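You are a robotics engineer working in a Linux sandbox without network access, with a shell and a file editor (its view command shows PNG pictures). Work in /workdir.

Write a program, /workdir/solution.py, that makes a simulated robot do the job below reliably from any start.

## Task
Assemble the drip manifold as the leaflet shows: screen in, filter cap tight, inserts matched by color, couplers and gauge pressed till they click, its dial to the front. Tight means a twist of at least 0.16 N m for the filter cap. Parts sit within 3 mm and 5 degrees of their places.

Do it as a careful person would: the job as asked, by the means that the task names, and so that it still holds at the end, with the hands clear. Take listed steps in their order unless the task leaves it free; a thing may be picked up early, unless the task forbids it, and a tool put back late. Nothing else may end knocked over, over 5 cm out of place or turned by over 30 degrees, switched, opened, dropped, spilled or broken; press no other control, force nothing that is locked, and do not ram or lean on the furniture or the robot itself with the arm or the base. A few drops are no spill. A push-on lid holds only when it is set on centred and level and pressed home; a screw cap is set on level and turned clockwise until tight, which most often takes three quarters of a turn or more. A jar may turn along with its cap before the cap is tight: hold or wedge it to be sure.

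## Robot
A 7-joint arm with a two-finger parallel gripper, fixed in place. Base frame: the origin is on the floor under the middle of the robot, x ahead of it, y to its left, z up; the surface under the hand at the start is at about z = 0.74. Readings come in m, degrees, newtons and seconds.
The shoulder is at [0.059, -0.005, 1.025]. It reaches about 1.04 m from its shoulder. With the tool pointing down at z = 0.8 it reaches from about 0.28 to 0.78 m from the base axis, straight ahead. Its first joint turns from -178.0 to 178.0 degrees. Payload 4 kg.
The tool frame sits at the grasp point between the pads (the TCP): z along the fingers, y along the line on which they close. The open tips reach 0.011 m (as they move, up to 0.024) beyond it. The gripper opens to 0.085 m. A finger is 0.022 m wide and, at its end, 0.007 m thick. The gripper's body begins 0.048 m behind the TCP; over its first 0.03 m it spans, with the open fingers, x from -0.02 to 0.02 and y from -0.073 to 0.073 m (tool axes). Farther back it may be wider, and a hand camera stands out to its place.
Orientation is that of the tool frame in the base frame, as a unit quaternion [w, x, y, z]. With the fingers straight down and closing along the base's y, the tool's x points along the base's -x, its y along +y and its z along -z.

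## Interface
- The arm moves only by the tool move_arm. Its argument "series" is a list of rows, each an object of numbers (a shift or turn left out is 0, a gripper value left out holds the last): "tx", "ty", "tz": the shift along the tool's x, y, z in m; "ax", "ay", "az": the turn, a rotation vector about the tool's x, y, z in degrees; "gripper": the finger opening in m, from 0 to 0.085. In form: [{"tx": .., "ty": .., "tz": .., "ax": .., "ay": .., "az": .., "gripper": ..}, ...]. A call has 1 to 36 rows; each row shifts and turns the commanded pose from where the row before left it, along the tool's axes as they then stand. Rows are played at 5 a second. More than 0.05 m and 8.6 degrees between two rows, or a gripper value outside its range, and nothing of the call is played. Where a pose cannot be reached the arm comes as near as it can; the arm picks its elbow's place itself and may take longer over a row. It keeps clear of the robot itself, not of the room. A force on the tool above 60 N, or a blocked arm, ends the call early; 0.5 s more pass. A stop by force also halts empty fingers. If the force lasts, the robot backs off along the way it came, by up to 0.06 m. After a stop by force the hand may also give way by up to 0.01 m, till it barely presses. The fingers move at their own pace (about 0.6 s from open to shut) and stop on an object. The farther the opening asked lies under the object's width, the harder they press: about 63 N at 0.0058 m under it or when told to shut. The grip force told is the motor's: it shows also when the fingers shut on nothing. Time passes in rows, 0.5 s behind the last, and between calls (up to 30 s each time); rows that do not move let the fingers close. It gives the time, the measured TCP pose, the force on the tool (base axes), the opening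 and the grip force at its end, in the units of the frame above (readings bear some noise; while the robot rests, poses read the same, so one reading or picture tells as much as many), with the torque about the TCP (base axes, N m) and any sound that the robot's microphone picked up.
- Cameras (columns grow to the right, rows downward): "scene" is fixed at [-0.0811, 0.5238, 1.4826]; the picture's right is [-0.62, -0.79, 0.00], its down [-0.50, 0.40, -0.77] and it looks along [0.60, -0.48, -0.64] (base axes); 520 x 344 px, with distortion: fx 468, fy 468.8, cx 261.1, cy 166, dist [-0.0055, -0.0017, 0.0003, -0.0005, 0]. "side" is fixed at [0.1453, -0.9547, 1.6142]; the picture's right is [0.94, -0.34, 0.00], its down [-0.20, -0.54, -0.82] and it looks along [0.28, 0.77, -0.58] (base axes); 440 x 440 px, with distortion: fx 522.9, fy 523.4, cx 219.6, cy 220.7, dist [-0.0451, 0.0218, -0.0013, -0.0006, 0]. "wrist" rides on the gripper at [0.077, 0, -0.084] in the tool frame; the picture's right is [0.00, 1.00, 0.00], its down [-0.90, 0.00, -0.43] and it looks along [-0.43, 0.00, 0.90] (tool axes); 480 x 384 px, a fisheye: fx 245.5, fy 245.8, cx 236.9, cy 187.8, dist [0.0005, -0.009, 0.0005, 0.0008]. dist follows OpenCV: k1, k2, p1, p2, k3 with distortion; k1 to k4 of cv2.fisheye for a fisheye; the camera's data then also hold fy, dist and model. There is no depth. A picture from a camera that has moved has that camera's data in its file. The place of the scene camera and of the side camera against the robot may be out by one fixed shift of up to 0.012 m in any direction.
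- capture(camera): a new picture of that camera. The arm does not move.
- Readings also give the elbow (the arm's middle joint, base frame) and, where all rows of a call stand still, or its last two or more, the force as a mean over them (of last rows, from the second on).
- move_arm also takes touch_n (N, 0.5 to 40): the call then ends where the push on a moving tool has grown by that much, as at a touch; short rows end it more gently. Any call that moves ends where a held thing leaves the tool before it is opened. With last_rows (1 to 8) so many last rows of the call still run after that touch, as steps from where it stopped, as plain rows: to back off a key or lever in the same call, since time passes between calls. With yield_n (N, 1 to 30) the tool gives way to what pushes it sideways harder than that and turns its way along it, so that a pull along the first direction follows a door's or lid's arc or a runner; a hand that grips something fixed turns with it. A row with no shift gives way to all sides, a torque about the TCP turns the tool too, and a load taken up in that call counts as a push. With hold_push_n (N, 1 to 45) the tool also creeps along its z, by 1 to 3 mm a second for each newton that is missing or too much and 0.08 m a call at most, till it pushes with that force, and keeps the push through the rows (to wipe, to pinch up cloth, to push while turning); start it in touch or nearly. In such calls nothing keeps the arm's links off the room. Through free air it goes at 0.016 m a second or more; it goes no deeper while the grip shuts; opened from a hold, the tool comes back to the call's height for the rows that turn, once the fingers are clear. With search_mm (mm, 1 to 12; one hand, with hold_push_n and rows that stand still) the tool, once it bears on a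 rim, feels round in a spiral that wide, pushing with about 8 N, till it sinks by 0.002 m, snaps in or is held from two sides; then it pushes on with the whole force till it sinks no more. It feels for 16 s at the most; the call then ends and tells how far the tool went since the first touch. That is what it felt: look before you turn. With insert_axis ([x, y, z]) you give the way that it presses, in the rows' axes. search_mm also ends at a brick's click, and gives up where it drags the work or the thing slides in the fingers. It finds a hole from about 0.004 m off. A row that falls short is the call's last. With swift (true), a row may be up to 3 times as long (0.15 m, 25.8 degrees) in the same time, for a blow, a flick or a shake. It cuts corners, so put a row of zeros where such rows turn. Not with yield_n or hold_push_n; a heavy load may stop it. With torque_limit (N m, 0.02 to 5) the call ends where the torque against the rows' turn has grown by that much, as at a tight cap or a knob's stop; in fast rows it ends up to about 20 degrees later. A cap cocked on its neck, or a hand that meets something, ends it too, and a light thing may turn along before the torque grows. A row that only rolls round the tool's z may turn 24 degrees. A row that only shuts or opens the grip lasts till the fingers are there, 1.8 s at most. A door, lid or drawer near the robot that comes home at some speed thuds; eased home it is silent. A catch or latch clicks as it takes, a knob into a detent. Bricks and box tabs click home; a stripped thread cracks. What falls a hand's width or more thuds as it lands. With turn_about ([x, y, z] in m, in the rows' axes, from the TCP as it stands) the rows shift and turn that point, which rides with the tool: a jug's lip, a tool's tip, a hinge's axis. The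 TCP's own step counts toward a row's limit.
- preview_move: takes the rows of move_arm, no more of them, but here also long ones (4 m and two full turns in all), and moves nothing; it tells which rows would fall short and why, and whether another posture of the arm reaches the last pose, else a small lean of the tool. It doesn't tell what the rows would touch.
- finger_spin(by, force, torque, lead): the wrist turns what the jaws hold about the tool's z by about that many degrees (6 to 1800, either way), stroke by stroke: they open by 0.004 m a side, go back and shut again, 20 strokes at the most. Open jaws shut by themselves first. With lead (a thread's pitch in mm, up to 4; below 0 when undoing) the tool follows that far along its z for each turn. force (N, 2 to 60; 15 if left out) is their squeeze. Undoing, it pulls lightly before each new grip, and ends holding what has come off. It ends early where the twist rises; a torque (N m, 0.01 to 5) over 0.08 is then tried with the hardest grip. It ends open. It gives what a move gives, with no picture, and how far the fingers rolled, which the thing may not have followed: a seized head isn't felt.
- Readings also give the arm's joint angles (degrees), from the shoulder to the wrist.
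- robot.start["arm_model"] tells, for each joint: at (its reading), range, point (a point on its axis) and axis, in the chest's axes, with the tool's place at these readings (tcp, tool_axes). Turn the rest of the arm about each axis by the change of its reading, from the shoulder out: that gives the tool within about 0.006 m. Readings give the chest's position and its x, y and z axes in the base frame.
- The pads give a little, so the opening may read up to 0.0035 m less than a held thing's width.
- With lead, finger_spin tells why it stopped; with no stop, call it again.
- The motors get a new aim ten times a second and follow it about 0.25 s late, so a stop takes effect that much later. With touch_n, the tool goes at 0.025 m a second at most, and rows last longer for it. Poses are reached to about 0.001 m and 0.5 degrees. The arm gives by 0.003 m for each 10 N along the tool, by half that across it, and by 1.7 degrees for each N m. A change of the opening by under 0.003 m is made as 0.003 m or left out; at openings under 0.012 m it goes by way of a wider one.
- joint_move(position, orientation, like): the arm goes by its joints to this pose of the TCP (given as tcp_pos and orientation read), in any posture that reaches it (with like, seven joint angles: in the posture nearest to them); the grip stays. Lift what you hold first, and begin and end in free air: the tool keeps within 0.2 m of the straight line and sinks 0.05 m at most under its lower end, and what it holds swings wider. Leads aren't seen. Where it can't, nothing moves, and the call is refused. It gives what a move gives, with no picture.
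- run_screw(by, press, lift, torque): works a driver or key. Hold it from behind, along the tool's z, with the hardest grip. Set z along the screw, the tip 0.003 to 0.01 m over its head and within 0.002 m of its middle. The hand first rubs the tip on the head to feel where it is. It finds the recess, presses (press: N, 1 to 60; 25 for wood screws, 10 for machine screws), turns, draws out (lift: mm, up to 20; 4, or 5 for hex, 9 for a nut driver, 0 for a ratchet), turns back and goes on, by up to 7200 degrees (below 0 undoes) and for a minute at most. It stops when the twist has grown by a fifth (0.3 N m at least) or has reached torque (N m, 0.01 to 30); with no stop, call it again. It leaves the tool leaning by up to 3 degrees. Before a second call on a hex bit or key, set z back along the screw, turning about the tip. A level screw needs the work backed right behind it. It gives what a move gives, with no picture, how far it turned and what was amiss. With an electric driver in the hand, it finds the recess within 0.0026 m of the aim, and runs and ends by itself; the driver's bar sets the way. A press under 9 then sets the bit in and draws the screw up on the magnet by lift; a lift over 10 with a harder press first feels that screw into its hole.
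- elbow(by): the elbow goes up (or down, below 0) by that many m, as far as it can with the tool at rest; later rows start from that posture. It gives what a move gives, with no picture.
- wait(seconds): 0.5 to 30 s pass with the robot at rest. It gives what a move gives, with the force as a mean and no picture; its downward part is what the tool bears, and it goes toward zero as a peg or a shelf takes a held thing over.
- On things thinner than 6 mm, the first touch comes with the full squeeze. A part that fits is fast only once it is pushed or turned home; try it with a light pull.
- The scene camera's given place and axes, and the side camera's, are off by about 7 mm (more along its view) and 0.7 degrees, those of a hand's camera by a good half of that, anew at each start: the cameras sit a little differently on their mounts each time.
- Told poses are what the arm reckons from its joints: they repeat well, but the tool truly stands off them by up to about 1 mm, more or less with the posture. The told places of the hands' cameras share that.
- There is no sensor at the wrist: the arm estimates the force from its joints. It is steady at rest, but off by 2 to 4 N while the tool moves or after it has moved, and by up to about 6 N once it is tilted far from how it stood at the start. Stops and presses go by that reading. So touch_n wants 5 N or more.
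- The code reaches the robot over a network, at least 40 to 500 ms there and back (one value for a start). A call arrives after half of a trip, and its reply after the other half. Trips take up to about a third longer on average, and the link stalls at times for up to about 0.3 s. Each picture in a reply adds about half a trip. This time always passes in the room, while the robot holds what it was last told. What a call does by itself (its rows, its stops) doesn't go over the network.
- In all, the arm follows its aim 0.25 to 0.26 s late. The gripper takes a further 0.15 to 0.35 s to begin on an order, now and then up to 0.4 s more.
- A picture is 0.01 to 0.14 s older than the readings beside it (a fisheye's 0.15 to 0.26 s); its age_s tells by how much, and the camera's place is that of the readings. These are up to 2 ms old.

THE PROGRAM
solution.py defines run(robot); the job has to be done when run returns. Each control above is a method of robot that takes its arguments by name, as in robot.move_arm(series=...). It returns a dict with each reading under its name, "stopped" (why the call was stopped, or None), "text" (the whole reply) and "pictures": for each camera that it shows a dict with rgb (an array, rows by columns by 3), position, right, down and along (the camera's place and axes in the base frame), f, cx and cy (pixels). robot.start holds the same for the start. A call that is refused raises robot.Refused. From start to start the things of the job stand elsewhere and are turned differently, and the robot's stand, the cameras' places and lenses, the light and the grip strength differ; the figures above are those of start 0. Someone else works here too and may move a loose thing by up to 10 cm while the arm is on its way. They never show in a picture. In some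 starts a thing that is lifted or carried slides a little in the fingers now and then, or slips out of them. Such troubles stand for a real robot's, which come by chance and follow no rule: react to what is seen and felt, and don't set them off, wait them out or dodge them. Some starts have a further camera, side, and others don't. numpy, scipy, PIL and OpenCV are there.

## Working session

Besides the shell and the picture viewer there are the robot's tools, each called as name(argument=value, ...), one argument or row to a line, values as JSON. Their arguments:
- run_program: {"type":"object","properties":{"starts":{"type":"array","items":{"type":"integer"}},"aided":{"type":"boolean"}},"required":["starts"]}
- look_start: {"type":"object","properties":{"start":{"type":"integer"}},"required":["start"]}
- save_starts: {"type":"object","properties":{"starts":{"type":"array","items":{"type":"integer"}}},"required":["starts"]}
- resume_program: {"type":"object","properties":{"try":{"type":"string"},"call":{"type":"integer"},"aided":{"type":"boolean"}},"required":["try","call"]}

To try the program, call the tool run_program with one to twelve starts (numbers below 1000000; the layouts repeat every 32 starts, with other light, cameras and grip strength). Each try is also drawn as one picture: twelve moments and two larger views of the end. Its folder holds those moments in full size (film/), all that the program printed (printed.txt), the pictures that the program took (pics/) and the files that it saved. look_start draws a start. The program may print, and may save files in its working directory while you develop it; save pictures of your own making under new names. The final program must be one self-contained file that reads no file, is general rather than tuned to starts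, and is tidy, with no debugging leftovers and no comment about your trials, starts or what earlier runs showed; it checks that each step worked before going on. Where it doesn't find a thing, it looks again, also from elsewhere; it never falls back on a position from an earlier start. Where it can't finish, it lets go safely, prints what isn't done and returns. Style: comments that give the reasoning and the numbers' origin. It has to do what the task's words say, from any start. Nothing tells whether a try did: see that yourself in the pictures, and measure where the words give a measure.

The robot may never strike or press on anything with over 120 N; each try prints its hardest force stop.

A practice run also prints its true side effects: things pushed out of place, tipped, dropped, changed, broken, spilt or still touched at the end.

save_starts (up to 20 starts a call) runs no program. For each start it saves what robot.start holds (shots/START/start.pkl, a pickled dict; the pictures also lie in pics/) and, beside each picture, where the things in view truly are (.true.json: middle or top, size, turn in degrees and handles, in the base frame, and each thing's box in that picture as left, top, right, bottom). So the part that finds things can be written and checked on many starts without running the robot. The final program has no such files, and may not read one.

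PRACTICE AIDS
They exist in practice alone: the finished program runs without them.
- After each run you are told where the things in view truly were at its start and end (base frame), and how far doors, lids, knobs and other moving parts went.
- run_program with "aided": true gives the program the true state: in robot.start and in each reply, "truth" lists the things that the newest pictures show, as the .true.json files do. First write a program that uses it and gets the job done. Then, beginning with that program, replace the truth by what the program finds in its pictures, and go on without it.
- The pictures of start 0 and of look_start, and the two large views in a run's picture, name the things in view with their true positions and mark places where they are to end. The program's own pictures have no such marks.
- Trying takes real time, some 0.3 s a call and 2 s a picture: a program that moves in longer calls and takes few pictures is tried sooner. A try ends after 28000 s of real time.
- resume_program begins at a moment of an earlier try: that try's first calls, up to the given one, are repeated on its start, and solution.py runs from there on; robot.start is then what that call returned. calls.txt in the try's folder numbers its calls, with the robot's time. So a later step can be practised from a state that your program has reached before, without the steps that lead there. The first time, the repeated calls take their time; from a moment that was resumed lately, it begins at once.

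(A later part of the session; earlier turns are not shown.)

View /workdir/view/a.png

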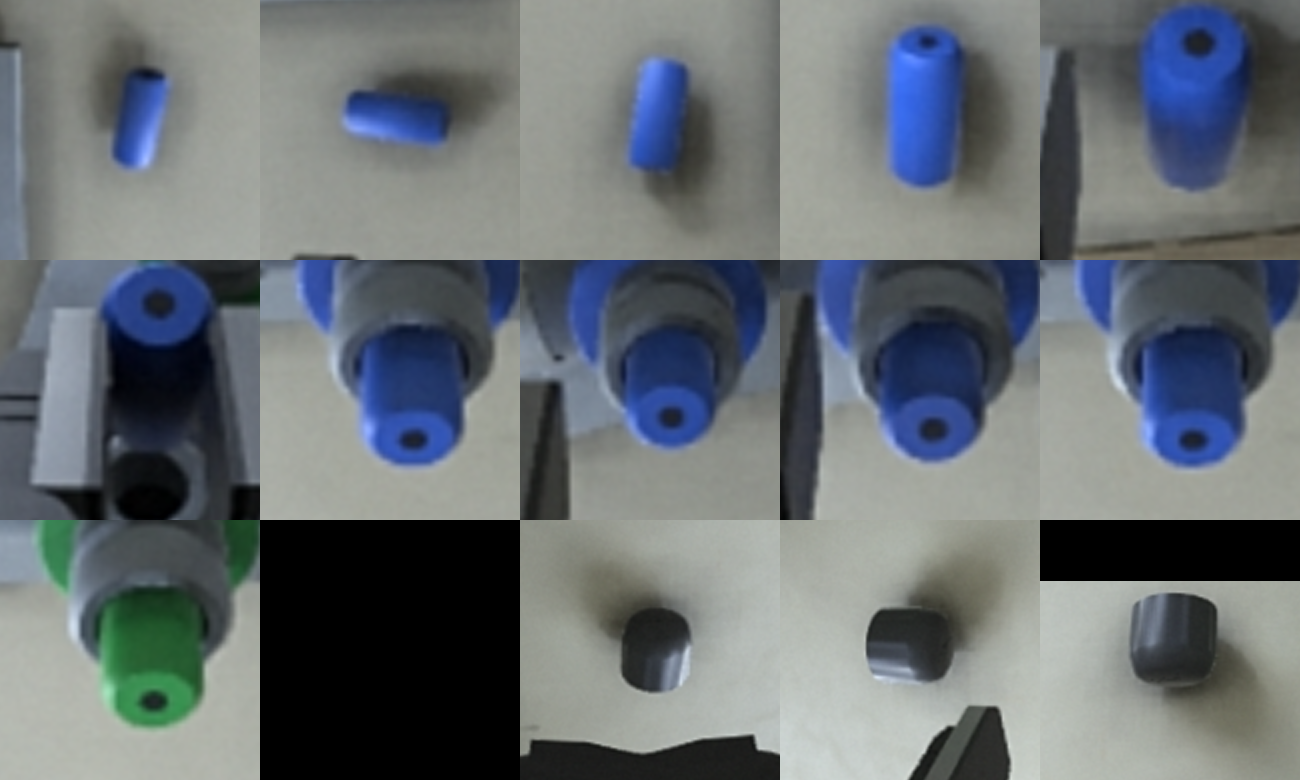

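```bash
cd /workdir && cat build.sh && wc -l src/*.py && cat src/a_arm.py src/b_cam.py src/c_fit.py src/d_things.py
```

```text
#!/bin/bash
# ./build.sh final | dev | drop SEED "{chances}" | NAME
cd /workdir
case "$1" in
  final) cat src/*.py > solution.py;;
  dev) cat src/*.py exp/log.py exp/trace.py > solution.py;;
  drop) (cat src/*.py exp/log.py exp/trace.py exp/drop.py; echo "SEED = $2; CHANCE = $3") > solution.py;;
  *) cat src/*.py exp/$1.py exp/log.py > solution.py;;
esac
python3 -c "import solution"
  104 src/a_arm.py
  127 src/b_cam.py
  201 src/c_fit.py
  184 src/d_things.py
  172 src/e_see.py
  147 src/f_move.py
  141 src/g_plan.py
  363 src/h_job.py
 1439 total
import copy
import functools
import itertools
import math

import cv2
import numpy as np
from scipy.spatial.transform import Rotation

X, Y, UP = np.eye(3)
WRIST_TO_TCP = 0.31  # from the sixth joint's axis, by the arm's model


def turn(axis, degrees):
    return cv2.Rodrigues(np.asarray(axis, float) * math.radians(degrees))[0]


def rotvec(R):
    return Rotation.from_matrix(R).as_rotvec()


def unit(v):
    return np.asarray(v, float) / np.linalg.norm(v)


def heading(degrees):
    return np.array([math.cos(math.radians(degrees)), math.sin(math.radians(degrees)), 0.0])


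def bearing(v):
    return math.degrees(math.atan2(v[1], v[0]))


def wrap(degrees):
    return (degrees + 180.0) % 360.0 - 180.0


def hand(side, lean=0.0):
    """Tool axes with the jaws closing level and the camera on the bearing `side`.

    With a positive lean the wrist swings over to that bearing, so the camera comes down."""
    x = heading(side)
    return np.column_stack([x, np.cross(-UP, x), -UP]) @ turn(Y, -lean)


class Kinematics:
    """The arm as robot.start["arm_model"] describes it."""

    def __init__(self, start):
        model = start["arm_model"]
        chest, axes = np.array(start["chest position"]), np.array(start["chest axes"]).T
        self.at = np.array(model["at"])
        self.range = np.array(model["range"])
        self.points = chest + np.array(model["point"]) @ axes.T
        self.axes = np.array([unit(axes @ a) for a in model["axis"]])
        self.tcp = chest + axes @ model["tcp"]
        self.tool = axes @ np.array(model["tool_axes"]).T
        self.shoulder = np.array([*self.points[0, :2], self.points[1, 2]])
        # Upper arm plus forearm, less 3 %: the elbow stays bent by about 30 degrees.
        self.reach = 0.97 * sum(np.linalg.norm(self.points[j + 2] - self.points[j]) for j in (1, 3))

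    def forward(self, q):
        """Tool position and axes, and each joint's point and axis."""
        R, t, points, axes = np.eye(3), np.zeros(3), [], []
        for point, axis, angle in zip(self.points, self.axes, q - self.at):
            points.append(R @ point + t)
            axes.append(R @ axis)
            step = turn(axis, angle)
            R, t = R @ step, t + R @ (point - step @ point)
        return R @ self.tcp + t, R @ self.tool, np.array(points), np.array(axes)

    def reaches(self, p, R):
        """Whether the wrist is within reach, yet 0.2 m off the first joint's axis and so clear of the robot's stand."""
        wrist = p - WRIST_TO_TCP * R[:, 2] - self.shoulder
        return np.linalg.norm(wrist) < self.reach and np.linalg.norm(wrist[:2]) > 0.2

    def solve(self, p, R, swivel):
        """Joint angles for a pose with the third joint (the elbow's swivel) at a given angle, or None."""
        wrist = p - WRIST_TO_TCP * R[:, 2] - self.shoulder
        q = np.array([bearing(wrist) + 0.6 * swivel, 35, swivel, 85, 0, 60, wrap(bearing(R[:, 0]) - bearing(wrist))])
        free = [0, 1, 3, 4, 5, 6]
        for _ in range(30):
            here, tool, points, axes = self.forward(q)
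            error = np.r_[p - here, 0.3 * rotvec(R @ tool.T)]
            if np.linalg.norm(error) < 2e-4:
                return wrap(q)
            J = np.vstack([np.cross(axes, here - points).T, 0.3 * axes.T])[:, free]
            step = np.degrees(np.linalg.solve(J.T @ J + 1e-4 * np.eye(6), J.T @ error))
            q[free] += step * min(1.0, 25.0 / np.abs(step).max())
        return None

    def posture(self, p, R):
        """Joint angles with room to spare, elbow up if possible, or None.

        Swivelling the elbow helps the last joint when the camera faces the robot. A wrist that is
        nearly straight (sixth joint under 15 degrees) can't follow straight lines."""
        for swivel in (0.0, 40.0, -40.0) if self.reaches(p, R) else ():
            q = self.solve(p, R, swivel)
            if q is None:
                return None
            room = np.minimum(q - self.range[:, 0], self.range[:, 1] - q)
            if room.min() > 5 and room[6] > 10 and q[5] > 15 and abs(q[4]) < 110:
                return q
        return None


# The hand camera's told place in the tool frame (columns: right, down, along).
MOUNT_AT = np.array([0.0769, 0.0, -0.0844])
MOUNT_AXES = np.column_stack([[0.0, 1.0, 0.0], unit([-0.9026, 0.0, -0.4304]), unit([-0.4304, 0.0, 0.9026])])

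# What a pixel can look like. The coloured looks have a range of hue (degrees, in log colour against the table)
# and a least strength, which is low for green because the hose is dull.
PLAIN, DARK, LIGHT, RED, ORANGE, YELLOW, GREEN, BLUE = range(8)
HUES = {RED: (-30, 42, 0.5), ORANGE: (42, 69, 0.5), YELLOW: (69, 105, 0.5), GREEN: (145, 205, 0.3), BLUE: (220, 285, 0.5)}


class View:
    """One picture and its camera. `mount` (shift, rotation vector) corrects a hand camera's told place."""

    def __init__(self, picture, mount=None):
        self.rgb = picture["rgb"].astype(np.float32)
        self.opponent = self.rgb @ OPPONENT.T
        self.free = np.zeros(self.rgb.shape[:2], bool)
        self.free[3:-3, 3:-3] = True
        self.f = np.array([picture["f"], picture.get("fy", picture["f"])])
        self.centre = np.array([picture["cx"], picture["cy"]])
        self.dist = np.array(picture.get("dist", np.zeros(5)), float)
        self.fisheye = picture.get("model") == "fisheye"
        if self.fisheye:  # its image circle ends 62 degrees off the axis
            rows, columns = np.indices(self.free.shape)
            self.free &= np.hypot(columns - self.centre[0], rows - self.centre[1]) < 1.06 * self.f[0]
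        told = np.column_stack([picture["right"], picture["down"], picture["along"]])
        self.axes = Rotation.from_matrix(told).as_matrix()
        self.eye = np.array(picture["position"], float)
        self.tool = self.axes @ MOUNT_AXES.T
        self.tcp = self.eye - self.tool @ MOUNT_AT
        if mount is not None:
            self.remount(mount)
        self.looks = self.classify()

    def remount(self, mount):
        self.eye = self.tcp + self.tool @ (MOUNT_AT + mount[:3])
        self.axes = self.tool @ cv2.Rodrigues(np.array(mount[3:], float))[0] @ MOUNT_AXES

    def project(self, points):
        c = (np.asarray(points, float) - self.eye) @ self.axes
        k = self.dist
        if self.fisheye:
            across = np.maximum(np.hypot(c[..., 0], c[..., 1]), 1e-9)
            t = np.arctan2(across, c[..., 2])
            s = np.minimum(t * t, 2.5)
            xy = c[..., :2] * (t * (1 + s * (k[0] + s * (k[1] + s * (k[2] + s * k[3])))) / across)[..., None]
        else:
            depth = np.maximum(c[..., 2], 1e-3)
            x, y = c[..., 0] / depth, c[..., 1] / depth
            s = np.minimum(x * x + y * y, 1.5)
            gain = 1 + s * (k[0] + s * (k[1] + s * k[4]))
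            xy = np.stack([x * gain + 2 * k[2] * x * y + k[3] * (s + 2 * x * x),
                           y * gain + 2 * k[3] * x * y + k[2] * (s + 2 * y * y)], -1)
        return xy * self.f + self.centre

    def rays(self, pixels):
        xy = (np.asarray(pixels, float) - self.centre) / self.f
        seen = np.maximum(np.linalg.norm(xy, axis=-1), 1e-9)
        k, t = self.dist, seen
        for _ in range(6):
            s = t * t
            higher = k[2] + s * k[3] if self.fisheye else k[4]
            t = seen / (1 + s * (k[0] + s * (k[1] + s * higher)))
        t = t if self.fisheye else np.arctan(t)
        c = np.concatenate([xy * (np.sin(t) / seen)[..., None], np.cos(t)[..., None]], -1)
        return c @ self.axes.T

    def on_level(self, pixels, z):
        """Where the rays through these pixels meet the level plane at height z."""
        d = self.rays(pixels)
        return self.eye + d * ((z - self.eye[2]) / np.minimum(d[..., 2], -1e-3))[..., None]

    def shows(self, pixels):
        """Which of these pixels lie in the picture and are not covered by the hand."""
        return self.at(self.free, pixels)

    def faces(self, point):
        """Whether it shows this point from above; at under 30 degrees, too much else gets in the way."""
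        return bool(self.shows(self.project(point))) and unit(point - self.eye)[2] < -0.5

    def classify(self):
        """Each pixel's look, judged against the table so that exposure and colour cast drop out."""
        smooth = cv2.GaussianBlur(self.rgb, (0, 0), 0.7)
        rows, columns = smooth.shape[:2]
        grid = np.stack(np.meshgrid(np.arange(0, columns, 4), np.arange(0, rows, 4)), -1)
        colours = smooth[::4, ::4][self.rays(grid)[..., 2] < -0.45]
        # The table fills most of a downward view, and is brighter than the hand and the parts.
        brightness = colours.sum(1)
        low, high = np.percentile(brightness, [50, 85])
        table = np.median(colours[(brightness >= low) & (brightness <= high)], 0)
        r, g, b = np.moveaxis(np.log((smooth + 8) / (table + 8)), -1, 0)
        self.shade, self.warmth = (r + g + b) / 3, (r + g) / 2 - b
        self.table_level = float(table.mean())
        looks = np.full((rows, columns), PLAIN)
        looks[self.shade < -0.55] = DARK
        looks[(self.shade > -0.1) & (self.warmth < -0.06)] = LIGHT
        hue, strength = np.degrees(np.arctan2(self.warmth, r - g)), np.hypot(self.warmth, r - g)
        for look, (first, last, least) in HUES.items():
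            looks[(strength > least) & ((hue - first) % 360 < last - first)] = look
        return looks

    def cover(self, hulls, margin=2):
        """Marks the pixels behind these convex sets of points as hidden."""
        hidden = np.zeros(self.free.shape, np.uint8)
        for points in hulls:
            cv2.fillConvexPoly(hidden, cv2.convexHull(np.round(self.project(points)).astype(np.int32)), 1)
        self.free = self.free & (cv2.dilate(hidden, np.ones((2 * margin + 1,) * 2, np.uint8)) == 0)

    def at(self, image, pixels):
        u, v = np.moveaxis(np.round(pixels).astype(int), -1, 0)
        return image[np.clip(v, 0, image.shape[0] - 1), np.clip(u, 0, image.shape[1] - 1)]

    def blobs(self, look):
        """Centre and area (px) of each patch with this look."""
        masks, found = [((self.looks == look) & self.free).astype(np.uint8)], []
        if look == DARK:
            # Shadows keep the table's warm colour and black plastic doesn't. It runs into the grey plate at
            # some levels of darkness and falls apart at others, so several are tried.
            masks = [cv2.morphologyEx(masks[0] & (self.warmth < -0.04) & (self.shade < level), cv2.MORPH_OPEN, np.ones((4, 4)))
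                     for level in (-0.6, -0.85, -1.1)]
        for mask in masks:
            _, _, stats, centres = cv2.connectedComponentsWithStats(mask)
            found += [(centre, area) for centre, area in zip(centres[1:], stats[1:, cv2.CC_STAT_AREA])
                      if area >= 6 and all(np.linalg.norm(centre - other) > 2 for other, _ in found)]
        return found


# Each surface's typical colour (RGB, with the table at "ground") and the looks that it may have.
UNCOLOURED = (PLAIN, DARK, LIGHT)
PAINTS = dict(
    ground=((140, 130, 112), UNCOLOURED), wood=((120, 95, 65), UNCOLOURED), plate=((92, 90, 88), UNCOLOURED),
    grey=((115, 112, 115), UNCOLOURED), mesh=((125, 120, 120), UNCOLOURED), screw=((88, 68, 40), UNCOLOURED),
    white=((205, 195, 190), (LIGHT, PLAIN)), black=((45, 43, 43), (DARK,)), hole=((35, 33, 33), (DARK,)),
    bore=((12, 12, 12), (DARK,)), yellow=((190, 147, 27), (YELLOW,)), yellow_foot=((190, 147, 27), (YELLOW,)),
    orange=((150, 68, 25), (ORANGE,)),
    brass=((135, 90, 18), (YELLOW,)), brass_hole=((60, 35, 5), (YELLOW, DARK)),
    red=((160, 42, 38), (RED,)), green=((35, 125, 50), (GREEN,)), blue=((45, 75, 165), (BLUE,)))
PAINT = {name: i for i, name in enumerate(PAINTS)}
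PAINT_LOOKS = np.array([[look in looks for look in range(8)] for _, looks in PAINTS.values()])
# Brightness counts less, as shading changes it too; then red against green, and yellow against blue.
OPPONENT = np.array([[0.25, 0.25, 0.25], [0.71, -0.71, 0.0], [0.41, 0.41, -0.82]], np.float32)
PAINT_COLOURS = np.array([rgb for rgb, _ in PAINTS.values()], np.float32) @ OPPONENT.T


def frame_along(axis):
    """Axes whose z is `axis`; x is level where that decides anything."""
    z = unit(axis)
    x = unit(np.cross(UP, z)) if abs(z[2]) < 0.99 else unit(np.cross(Y, z))
    return np.column_stack([x, np.cross(z, x), z])


class Block:
    """An obstacle: a box (three half sizes) or a cylinder about its own z (radius and half length)."""

    def __init__(self, R, centre, half):
        self.R, self.centre, self.half = R, np.asarray(centre, float), np.asarray(half, float)

    def distance(self, points):
        """From each point to its surface; below 0 inside."""
        x, y, z = np.abs(self.R.T @ (points - self.centre).T)
        beyond = [a - b for a, b in zip((x, y, z) if len(self.half) == 3 else (np.sqrt(x * x + y * y), z), self.half)]
        return np.sqrt(sum(np.maximum(a, 0) ** 2 for a in beyond)) + np.minimum(functools.reduce(np.maximum, beyond), 0)


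class Solid:
    """A turned shape. Its profile lists (radius, height, paint of the stretch that starts there) in mm."""

    def __init__(self, profile, at=(0, 0, 0), axis=UP):
        self.r = np.array([p[0] for p in profile]) / 1000
        self.h = np.array([p[1] for p in profile]) / 1000
        self.paint = np.array([PAINT[p[2]] for p in profile[:-1]])
        self.at, self.axes = np.array(at) / 1000, frame_along(axis)

    def block(self, R, p):
        """The cylinder that encloses it, for a thing with the pose R, p."""
        middle = self.at + self.axes[:, 2] * (self.h.max() + self.h.min()) / 2
        return Block(R @ self.axes, p + R @ middle, [self.r.max(), np.ptp(self.h) / 2])

    def cast(self, eye, rays):
        """Distance to the first surface along each ray (inf for a miss), and that surface's paint."""
        o, d = (eye - self.at) @ self.axes, (rays @ self.axes)[:, None, :]
        r, h, dr, dh = self.r[:-1], self.h[:-1], np.diff(self.r), np.diff(self.h)
        flat = np.abs(dh) < 1e-6
        with np.errstate(all="ignore"):
            slope = dr / np.where(flat, 1.0, dh)
            base, grow = r + slope * (o[2] - h), slope * d[..., 2]
            a = d[..., 0] ** 2 + d[..., 1] ** 2 - grow ** 2
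            b = o[0] * d[..., 0] + o[1] * d[..., 1] - base * grow
            root = np.sqrt(b * b - a * (o[0] ** 2 + o[1] ** 2 - base ** 2))
< truncated lines 316-365 >
...n pixels[paints != self.ground], paints[paints != self.ground], step * step

    def match(self, view, R, p):
        """How well the picture's colours bear it out (0 to 1); 0 if less than half of it is in view."""
        pixels, paints, _ = self.render(view, R, p)
        shown = view.shows(pixels)
        if shown.sum() <= 0.5 * len(shown):
            return 0.0
        pixels, paints = pixels[shown], paints[shown]
        right = PAINT_LOOKS[paints, view.at(view.looks, pixels)]
        # Every paint has to be right, a small one nearly as much as a large one.
        kinds, counts = np.unique(paints, return_counts=True)
        shares = [0.1 + 0.9 * right[paints == kind].mean() for kind in kinds]
        return float(np.exp(np.average(np.log(shares), weights=np.sqrt(counts))))

    def outline(self, view, R, p):
        """The visible borders between paints: points (own frame), pixels, normals and the step in colour."""
        eye = (view.eye - p) @ R
        parts = [s.lines(eye, 2.0 * np.linalg.norm(eye - s.at) / view.f[0]) for s in self.solids]
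        points, tangents = np.vstack([a for a, _ in parts]), np.vstack([b for _, b in parts])
        pixels = view.project(points @ R.T + p)
        along = view.project((points + 1e-4 * tangents) @ R.T + p) - pixels
        normals = along[:, ::-1] * [1, -1] / np.maximum(np.linalg.norm(along, axis=1), 1e-9)[:, None]
        distance = np.linalg.norm(points - eye, axis=1)
        keep = view.shows(pixels) & (self.cast(eye, (points - eye) / distance[:, None])[0] > distance - 5e-4)
        points, pixels, normals = points[keep], pixels[keep], normals[keep]
        # A border counts where the paints differ right at it and each lasts for 1.5 px, the width of the blur.
        far_in, near_in, near_out, far_out = (self.paints(view, R, p, pixels + k * normals) for k in (-1.5, -0.15, 0.15, 1.5))
        step = PAINT_COLOURS[far_out] - PAINT_COLOURS[far_in]
        keep = (far_in == near_in) & (far_out == near_out) & (np.linalg.norm(step, axis=1) > 15)
        return points[keep], pixels[keep], normals[keep], step[keep]


def sample(image, pixels):
    pixels = np.asarray(pixels, np.float32)
    flat = pixels.reshape(-1, 1, 2) if pixels.ndim == 2 else pixels
    out = cv2.remap(image, flat[..., 0], flat[..., 1], cv2.INTER_CUBIC, borderMode=cv2.BORDER_REPLICATE)
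    return out.reshape(pixels.shape[:-1] + image.shape[2:])


def find_edges(view, pixels, normals, step, reach):
    """Offset of the expected colour step along each normal (px), and its contrast as a share of the typical one."""
    if not len(pixels):
        return np.zeros(0), np.zeros(0)
    offsets = np.arange(-reach - 1.5, reach + 1.51, 0.5)
    size = np.linalg.norm(step, axis=1)
    colours = sample(view.opponent, pixels[:, None] + offsets[:, None] * normals[:, None])
    profile = np.einsum("nkc,nc->nk", colours, step / size[:, None] ** 2)
    # In the hand's shadow all steps are smaller: scale by the brighter side, against the typical table.
    profile *= np.clip(PAINT_COLOURS[0, 0] / np.maximum(colours[..., 0].max(1), 1.0), 0.7, 2.5)[:, None]
    rise, offsets = profile[:, 4:] - profile[:, :-4], offsets[2:-2]
    best = 1 + np.argmax(rise[:, 1:-1] * np.exp(-0.5 * (offsets[1:-1] / reach) ** 2), axis=1)
    before, peak, after = (rise[np.arange(len(rise)), best + k] for k in (-1, 0, 1))
    bend = np.minimum(before - 2 * peak + after, -1e-6)
    between = 0.5 * (before - after) / bend
    return offsets[best] + 0.5 * np.clip(between, -1, 1), np.where(np.abs(between) <= 1, np.maximum(peak, 0), 0)


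def fit_edges(sights, x, spread, reaches=(8, 5, 3, 2, 2)):
    """Least squares of outlines against the pictures' edges, starting at x and held to it within `spread`.

    sights(x) lists (shape, view, axes, position). Returns x and the share of the outlines that lies on an edge."""
    start, x, spread = np.array(x, float), np.array(x, float), np.array(spread, float)
    agree = 0.0
    for reach in reaches:
        found = []
        for shape, view, R, p in sights(x):
            points, pixels, normals, step = shape.outline(view, R, p)
            offset, contrast = find_edges(view, pixels, normals, step, reach)
            found.append((points, normals, pixels + offset[:, None] * normals, contrast))
        contrast = np.concatenate([f[3] for f in found])
        if len(contrast) < 8:
            return x, 0.0

        def misses(y):
            return np.concatenate([((view.project(points @ R.T + p) - edge) * normals).sum(1)
                                   for (_, view, R, p), (points, normals, edge, _) in zip(sights(y), found)])

        miss = misses(x)
        J = np.column_stack([(misses(x + 0.01 * d) - miss) / 0.01 for d in np.diag(spread)])
        move, left = np.zeros(len(x)), miss
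        for tolerance in (reach, reach / 2, reach / 4, reach / 4):
            weight = np.minimum(contrast / 0.4, 1) ** 2 / (1 + (left / tolerance) ** 2) ** 2
            move = -np.linalg.solve(J.T @ (J * weight[:, None]) + np.eye(len(x)), J.T @ (weight * miss) + (x - start) / spread)
            left = miss + J @ move
        x = x + move * spread
        agree = float(np.mean((np.abs(left) < 1.0) & (contrast > 0.12)))
    return x, agree


UPRIGHT, LYING = np.eye(3), turn(X, -90)


def cylinder(radius, low, high, paint):
    return [(0, low, paint), (radius, low, paint), (radius, high, paint), (0, high, paint)]


def above(height, profile):
    """The stretch of a profile that stands out of a hole which is this deep."""
    kept = [point for point in profile if point[1] > height]
    radius, _, paint = profile[-len(kept) - 1]
    return Solid([(radius, height, paint)] + kept)


class Rest:
    """A way to lie: the part's axes, the height of its middle (mm), what shows of it, and whether its turn matters."""

    def __init__(self, R, height, shape, turns=False):
        self.R, self.height, self.shape, self.turns = R, height / 1000, shape, turns
        self.lies = abs(R[2, 2]) < 0.5


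class Kind:
    """A sort of part. Its frame has the origin at the foot and z toward the top. Sizes come in mm.

    proud: what shows of it in its port. keys: the paints that it is spotted by. width: across the grip.
    hold: where on the axis the pads bear. mouth, seat, home: the foot's height over the table where it meets
    its port, where it rests in it loosely, and where it ends."""

    def __init__(self, name, solids, proud, keys, length, width, hold, mouth, seat, home):
        self.name, self.shape, self.keys = name, Shape(solids), keys
        self.length, self.width, self.hold = length / 1000, width / 1000, hold / 1000
        self.mouth, self.seat, self.home = mouth / 1000, seat / 1000, home / 1000
        self.standing, self.lying = Rest(UPRIGHT, length / 2, self.shape), Rest(LYING, width / 2, self.shape, turns=True)
        self.in_port = Rest(UPRIGHT, seat + length / 2, Shape(proud or solids, "plate"))
        self.in_holder, self.rests = None, [self.standing, self.lying]


# The profiles were measured in close-ups from several sides, the depths by touch.
SCREEN_PROFILE = [
    (0, 0, "yellow_foot"), (11, 0, "yellow_foot"), (12.9, 2.4, "yellow_foot"), (12.9, 8.5, "yellow_foot"), (12.2, 8.5, "mesh"),
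    (12.2, 61.5, "yellow"), (12.9, 61.5, "yellow"), (12.9, 67.6, "yellow"), (11, 70, "yellow"), (0, 70, "")]
SCREEN = Kind("filter screen", [Solid(SCREEN_PROFILE)], [above(46, SCREEN_PROFILE)], ["yellow"],
              length=70, width=26, hold=62, mouth=78, seat=32, home=32)
CAP = Kind("filter cap", [Solid([
    (0, 36, "bore"), (20.3, 36, "bore"), (20.3, 0, "black"), (24, 0, "black"), (23.9, 30.3, "black"), (22.1, 37.5, "black"),
    (20.8, 40.7, "black"), (14, 44, "black"), (0, 44, "")])],
    None, ["black"], length=44, width=48, hold=20, mouth=78, seat=72.8, home=64)
CAP.rests.append(Rest(turn(X, 180), 22, CAP.shape))
COUPLER = Kind("hose coupler", [Solid([
    (0, 18, "orange"), (12.5, 18, "orange"), (12.5, 0, "orange"), (16.9, 0, "orange"), (16.9, 24.5, "black"),
    (15.3, 24.5, "black"), (15.3, 37.1, "black"), (12.4, 40.8, "black"), (3.8, 41.8, "black"), (3.8, 46.6, "black"),
    (4.7, 48.9, "black"), (3.5, 56.1, "black"), (0, 56.1, "")])],
    None, ["orange"], length=56, width=33.5, hold=16, mouth=92, seat=59.5, home=58)

# The gauge's dial faces its own -y, so that it sits on the manifold with the manifold's axes.
GAUGE_TOP = [
    Solid([(0, -10, "black"), (20.8, -10, "black"), (20.8, 10, "black"), (18.1, 10.1, "white"), (0, 10.1, "")], (0, 0, 50.2), -Y),
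    Solid([(6, 16, "brass"), (9.4, 16, "brass"), (9.4, 23, "brass"), (5, 23, "black"), (5, 30, "")])]
GAUGE = Kind("pressure gauge", GAUGE_TOP + [Solid(cylinder(6.3, 0, 16, "brass"))], GAUGE_TOP, ["white", "black"],
             length=71, width=42, hold=50, mouth=68, seat=53, home=52)
# The holder is 22 mm high; the gauge stands 6 mm over the table in it and the inserts 5 mm.
GAUGE.in_holder, GAUGE.in_port.turns = Rest(UPRIGHT, 6 + 35.5, Shape(GAUGE_TOP, "wood"), turns=True), True
# Out of it, the gauge lies on its back, on its face, or on its rim with the stem sloping down by 16 degrees.
GAUGE.rests = [GAUGE.in_holder] + [Rest(turn(X, slope) @ LYING @ turn(UP, roll), height, GAUGE.shape, turns=True)
                                   for roll, slope, height in ((0, 0, 10), (180, 0, 10), (90, 16, 16.5), (-90, 16, 16.5))]
GAUGE.lying = GAUGE.rests[1]


def insert(c):
    profile = [(0, 0, c), (5.5, 0, c), (6.9, 2, c), (6.9, 29.8, c), (5.5, 32, c), (1.75, 32, "hole"), (0, 32, "")]
    kind = Kind(c + " insert", [Solid(profile)], [above(17.5, profile)], [c],
                length=32, width=14, hold=26, mouth=78, seat=60, home=60)
    kind.in_holder = Rest(UPRIGHT, 5 + 16, Shape([above(17, profile)], "wood"))
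    kind.rests.insert(0, kind.in_holder)
    return kind


INSERTS = {colour: insert(colour) for colour in ("red", "green", "blue")}

# The manifold's frame: origin on the table under the plate's middle, x from the filter to the outlets, -y to the front.
INLET_X, FILTER_X, GAUGE_X, OUTLETS_X, COLLAR_HEIGHT = -0.187, -0.125, -0.045, (0.03, 0.095, 0.16), 0.055


def manifold_solids(colours):
    solids = [
        Solid([(24, 10, "grey"), (24, 64, "grey"), (20, 64, "grey"), (20, 78, "grey"), (14.5, 78, "hole"),
               (14.5, 32, "hole"), (0, 32, "")], 1000 * FILTER_X * X),
        Solid([(11.8, 38, "brass"), (11.8, 68, "brass"), (7, 68, "brass_hole"), (7, 48, "brass_hole"), (0, 48, "")],
              1000 * GAUGE_X * X),
        Solid([(12.5, -175, "grey"), (12.5, -140, "")], (0, 0, 32.5), X),
        Solid([(12.5, -110, "grey"), (12.5, 195, "")], (0, 0, 32.5), X),
        Solid(cylinder(17, -199.7, -174, "brass"), (0, 0, 32.5), X)]
    for x, c in zip(OUTLETS_X, colours):
        solids.append(Solid(cylinder(17.9, 49, 58, c), 1000 * x * X))
        solids.append(Solid([(12, 58, "grey"), (12, 75.8, "grey"), (10.5, 77.3, "grey"), (7.2, 77.3, "hole"), (7.2, 60, "hole"),
                             (0, 60, "")], 1000 * x * X))
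    return solids + [Solid([(3.5, 10.6, "screw"), (0, 10.6, "")], (x, y, 0)) for x in (-189.6, 189.6) for y in (-35, 35)]


def prism(outline, half_x, spacing=0.007):
    """Points throughout a four-cornered (y, z) outline in mm that is drawn out along x."""
    a, b, c, d = np.array(outline) / 1000
    x = np.array(half_x if np.ndim(half_x) else (-half_x, half_x)) / 1000
    counts = [2 + int(size / spacing) for size in (np.linalg.norm(b - a), np.linalg.norm(d - a), x[1] - x[0])]
    s, t, u = np.meshgrid(*(np.linspace(0, 1, n) for n in counts))
    surface = (s % 1 == 0) | (t % 1 == 0) | (u % 1 == 0)
    s, t, u = (w[surface][:, None] for w in (s, t, u))
    return np.hstack([x[0] + u * (x[1] - x[0]), (1 - t) * (a + s * (b - a)) + t * (d + s * (c - d))])


def fingertip(opening):
    """How far the tips reach past the TCP: the fingers swing on 57.5 mm links (11 mm open, 24 mm shut)."""
    return math.sqrt(0.0575 ** 2 - (opening / 2 - 0.0057) ** 2) - 0.033


def fingers(opening):
    """Convex point sets (tool frame) for each finger's pad, knuckle and two links, and for the palm."""
    y, z = 500 * opening, 1000 * fingertip(opening)
    one = [prism([(y, z), (y + 7, z), (y + 13, z - 38), (y, z - 38)], 11, 0.005),
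           prism([(y + 2, z - 37), (y + 31, z - 43), (y + 31, z - 57), (y + 2, z - 52)], 13.5),
           prism([(y + 1, z - 41), (y + 14, z - 41), (20, -81), (6, -75)], 19.5),
           prism([(y + 19, z - 45), (y + 32, z - 47), (69, -92), (55, -90)], 19.5)]
    return one + [points * [1, -1, 1] for points in one] + [prism([(-40, -64), (40, -64), (40, -90), (-40, -90)], 30, 0.01)]


# Behind the fingers, as the fixed cameras show it: the gripper's base and wrist, the hand camera,
# the housing above that camera, and a small box opposite.
HAND_BODY = np.vstack([
    prism([(-38, -88), (38, -88), (42, -330), (-42, -330)], 42, 0.016),
    prism([(-15, -74), (15, -74), (15, -112), (-15, -112)], (62, 104), 0.01),
    prism([(-48, -130), (48, -130), (48, -175), (-48, -175)], (40, 88), 0.014),
    prism([(-22, -84), (22, -84), (22, -132), (-22, -132)], (-63, -40), 0.01)])


class Part:
    """A loose part as it rests: the place of its middle, its turn about the vertical and, if it leans on something, its slope."""

    def __init__(self, kind, rest, middle, yaw=0.0, slope=0.0):
        self.kind, self.rest, self.middle, self.yaw, self.slope = kind, rest, np.array(middle, float), yaw, slope
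        self.R = turn(UP, yaw) @ turn(X, slope) @ rest.R
        self.p = self.middle - self.R[:, 2] * kind.length / 2
        self.score = 0.0

    def moved(self, dx, dy, dz=0.0, yaw=0.0, slope=0.0):
        return Part(self.kind, self.rest, self.middle + [dx, dy, dz], self.yaw + yaw, self.slope + slope)

    def sight(self, view):
        return self.rest.shape, view, self.R, self.p

    def match(self, view):
        return self.rest.shape.match(view, self.R, self.p)

    def blocks(self):
        return [solid.block(self.R, self.p) for solid in self.kind.shape.solids]


class Manifold:
    """The manifold's pose, the order of its collars' colours and the parts that are on it."""

    def __init__(self, p, yaw, colours):
        self.p, self.yaw, self.colours = np.array(p, float), yaw, colours
        self.R = turn(UP, yaw)
        self.shape = Shape(manifold_solids(colours), "plate")

    def at(self, p, yaw):
        other = copy.copy(self)
        other.p, other.yaw, other.R = np.array(p, float), yaw, turn(UP, yaw)
        return other

    def point(self, x, y, z):
        return self.p + self.R @ [x, y, z]

    def add(self, kind, x):
        for solid in kind.shape.solids:
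            placed = copy.copy(solid)
            placed.at = solid.at + [x, 0, kind.home]
            self.shape.solids.append(placed)

    def blocks(self):
        plate = Block(self.R, self.point(0, 0, 0.005), [0.21, 0.05, 0.006])
        return [plate] + [solid.block(self.R, self.p) for solid in self.shape.solids if solid.r.max() > 0.005]
```

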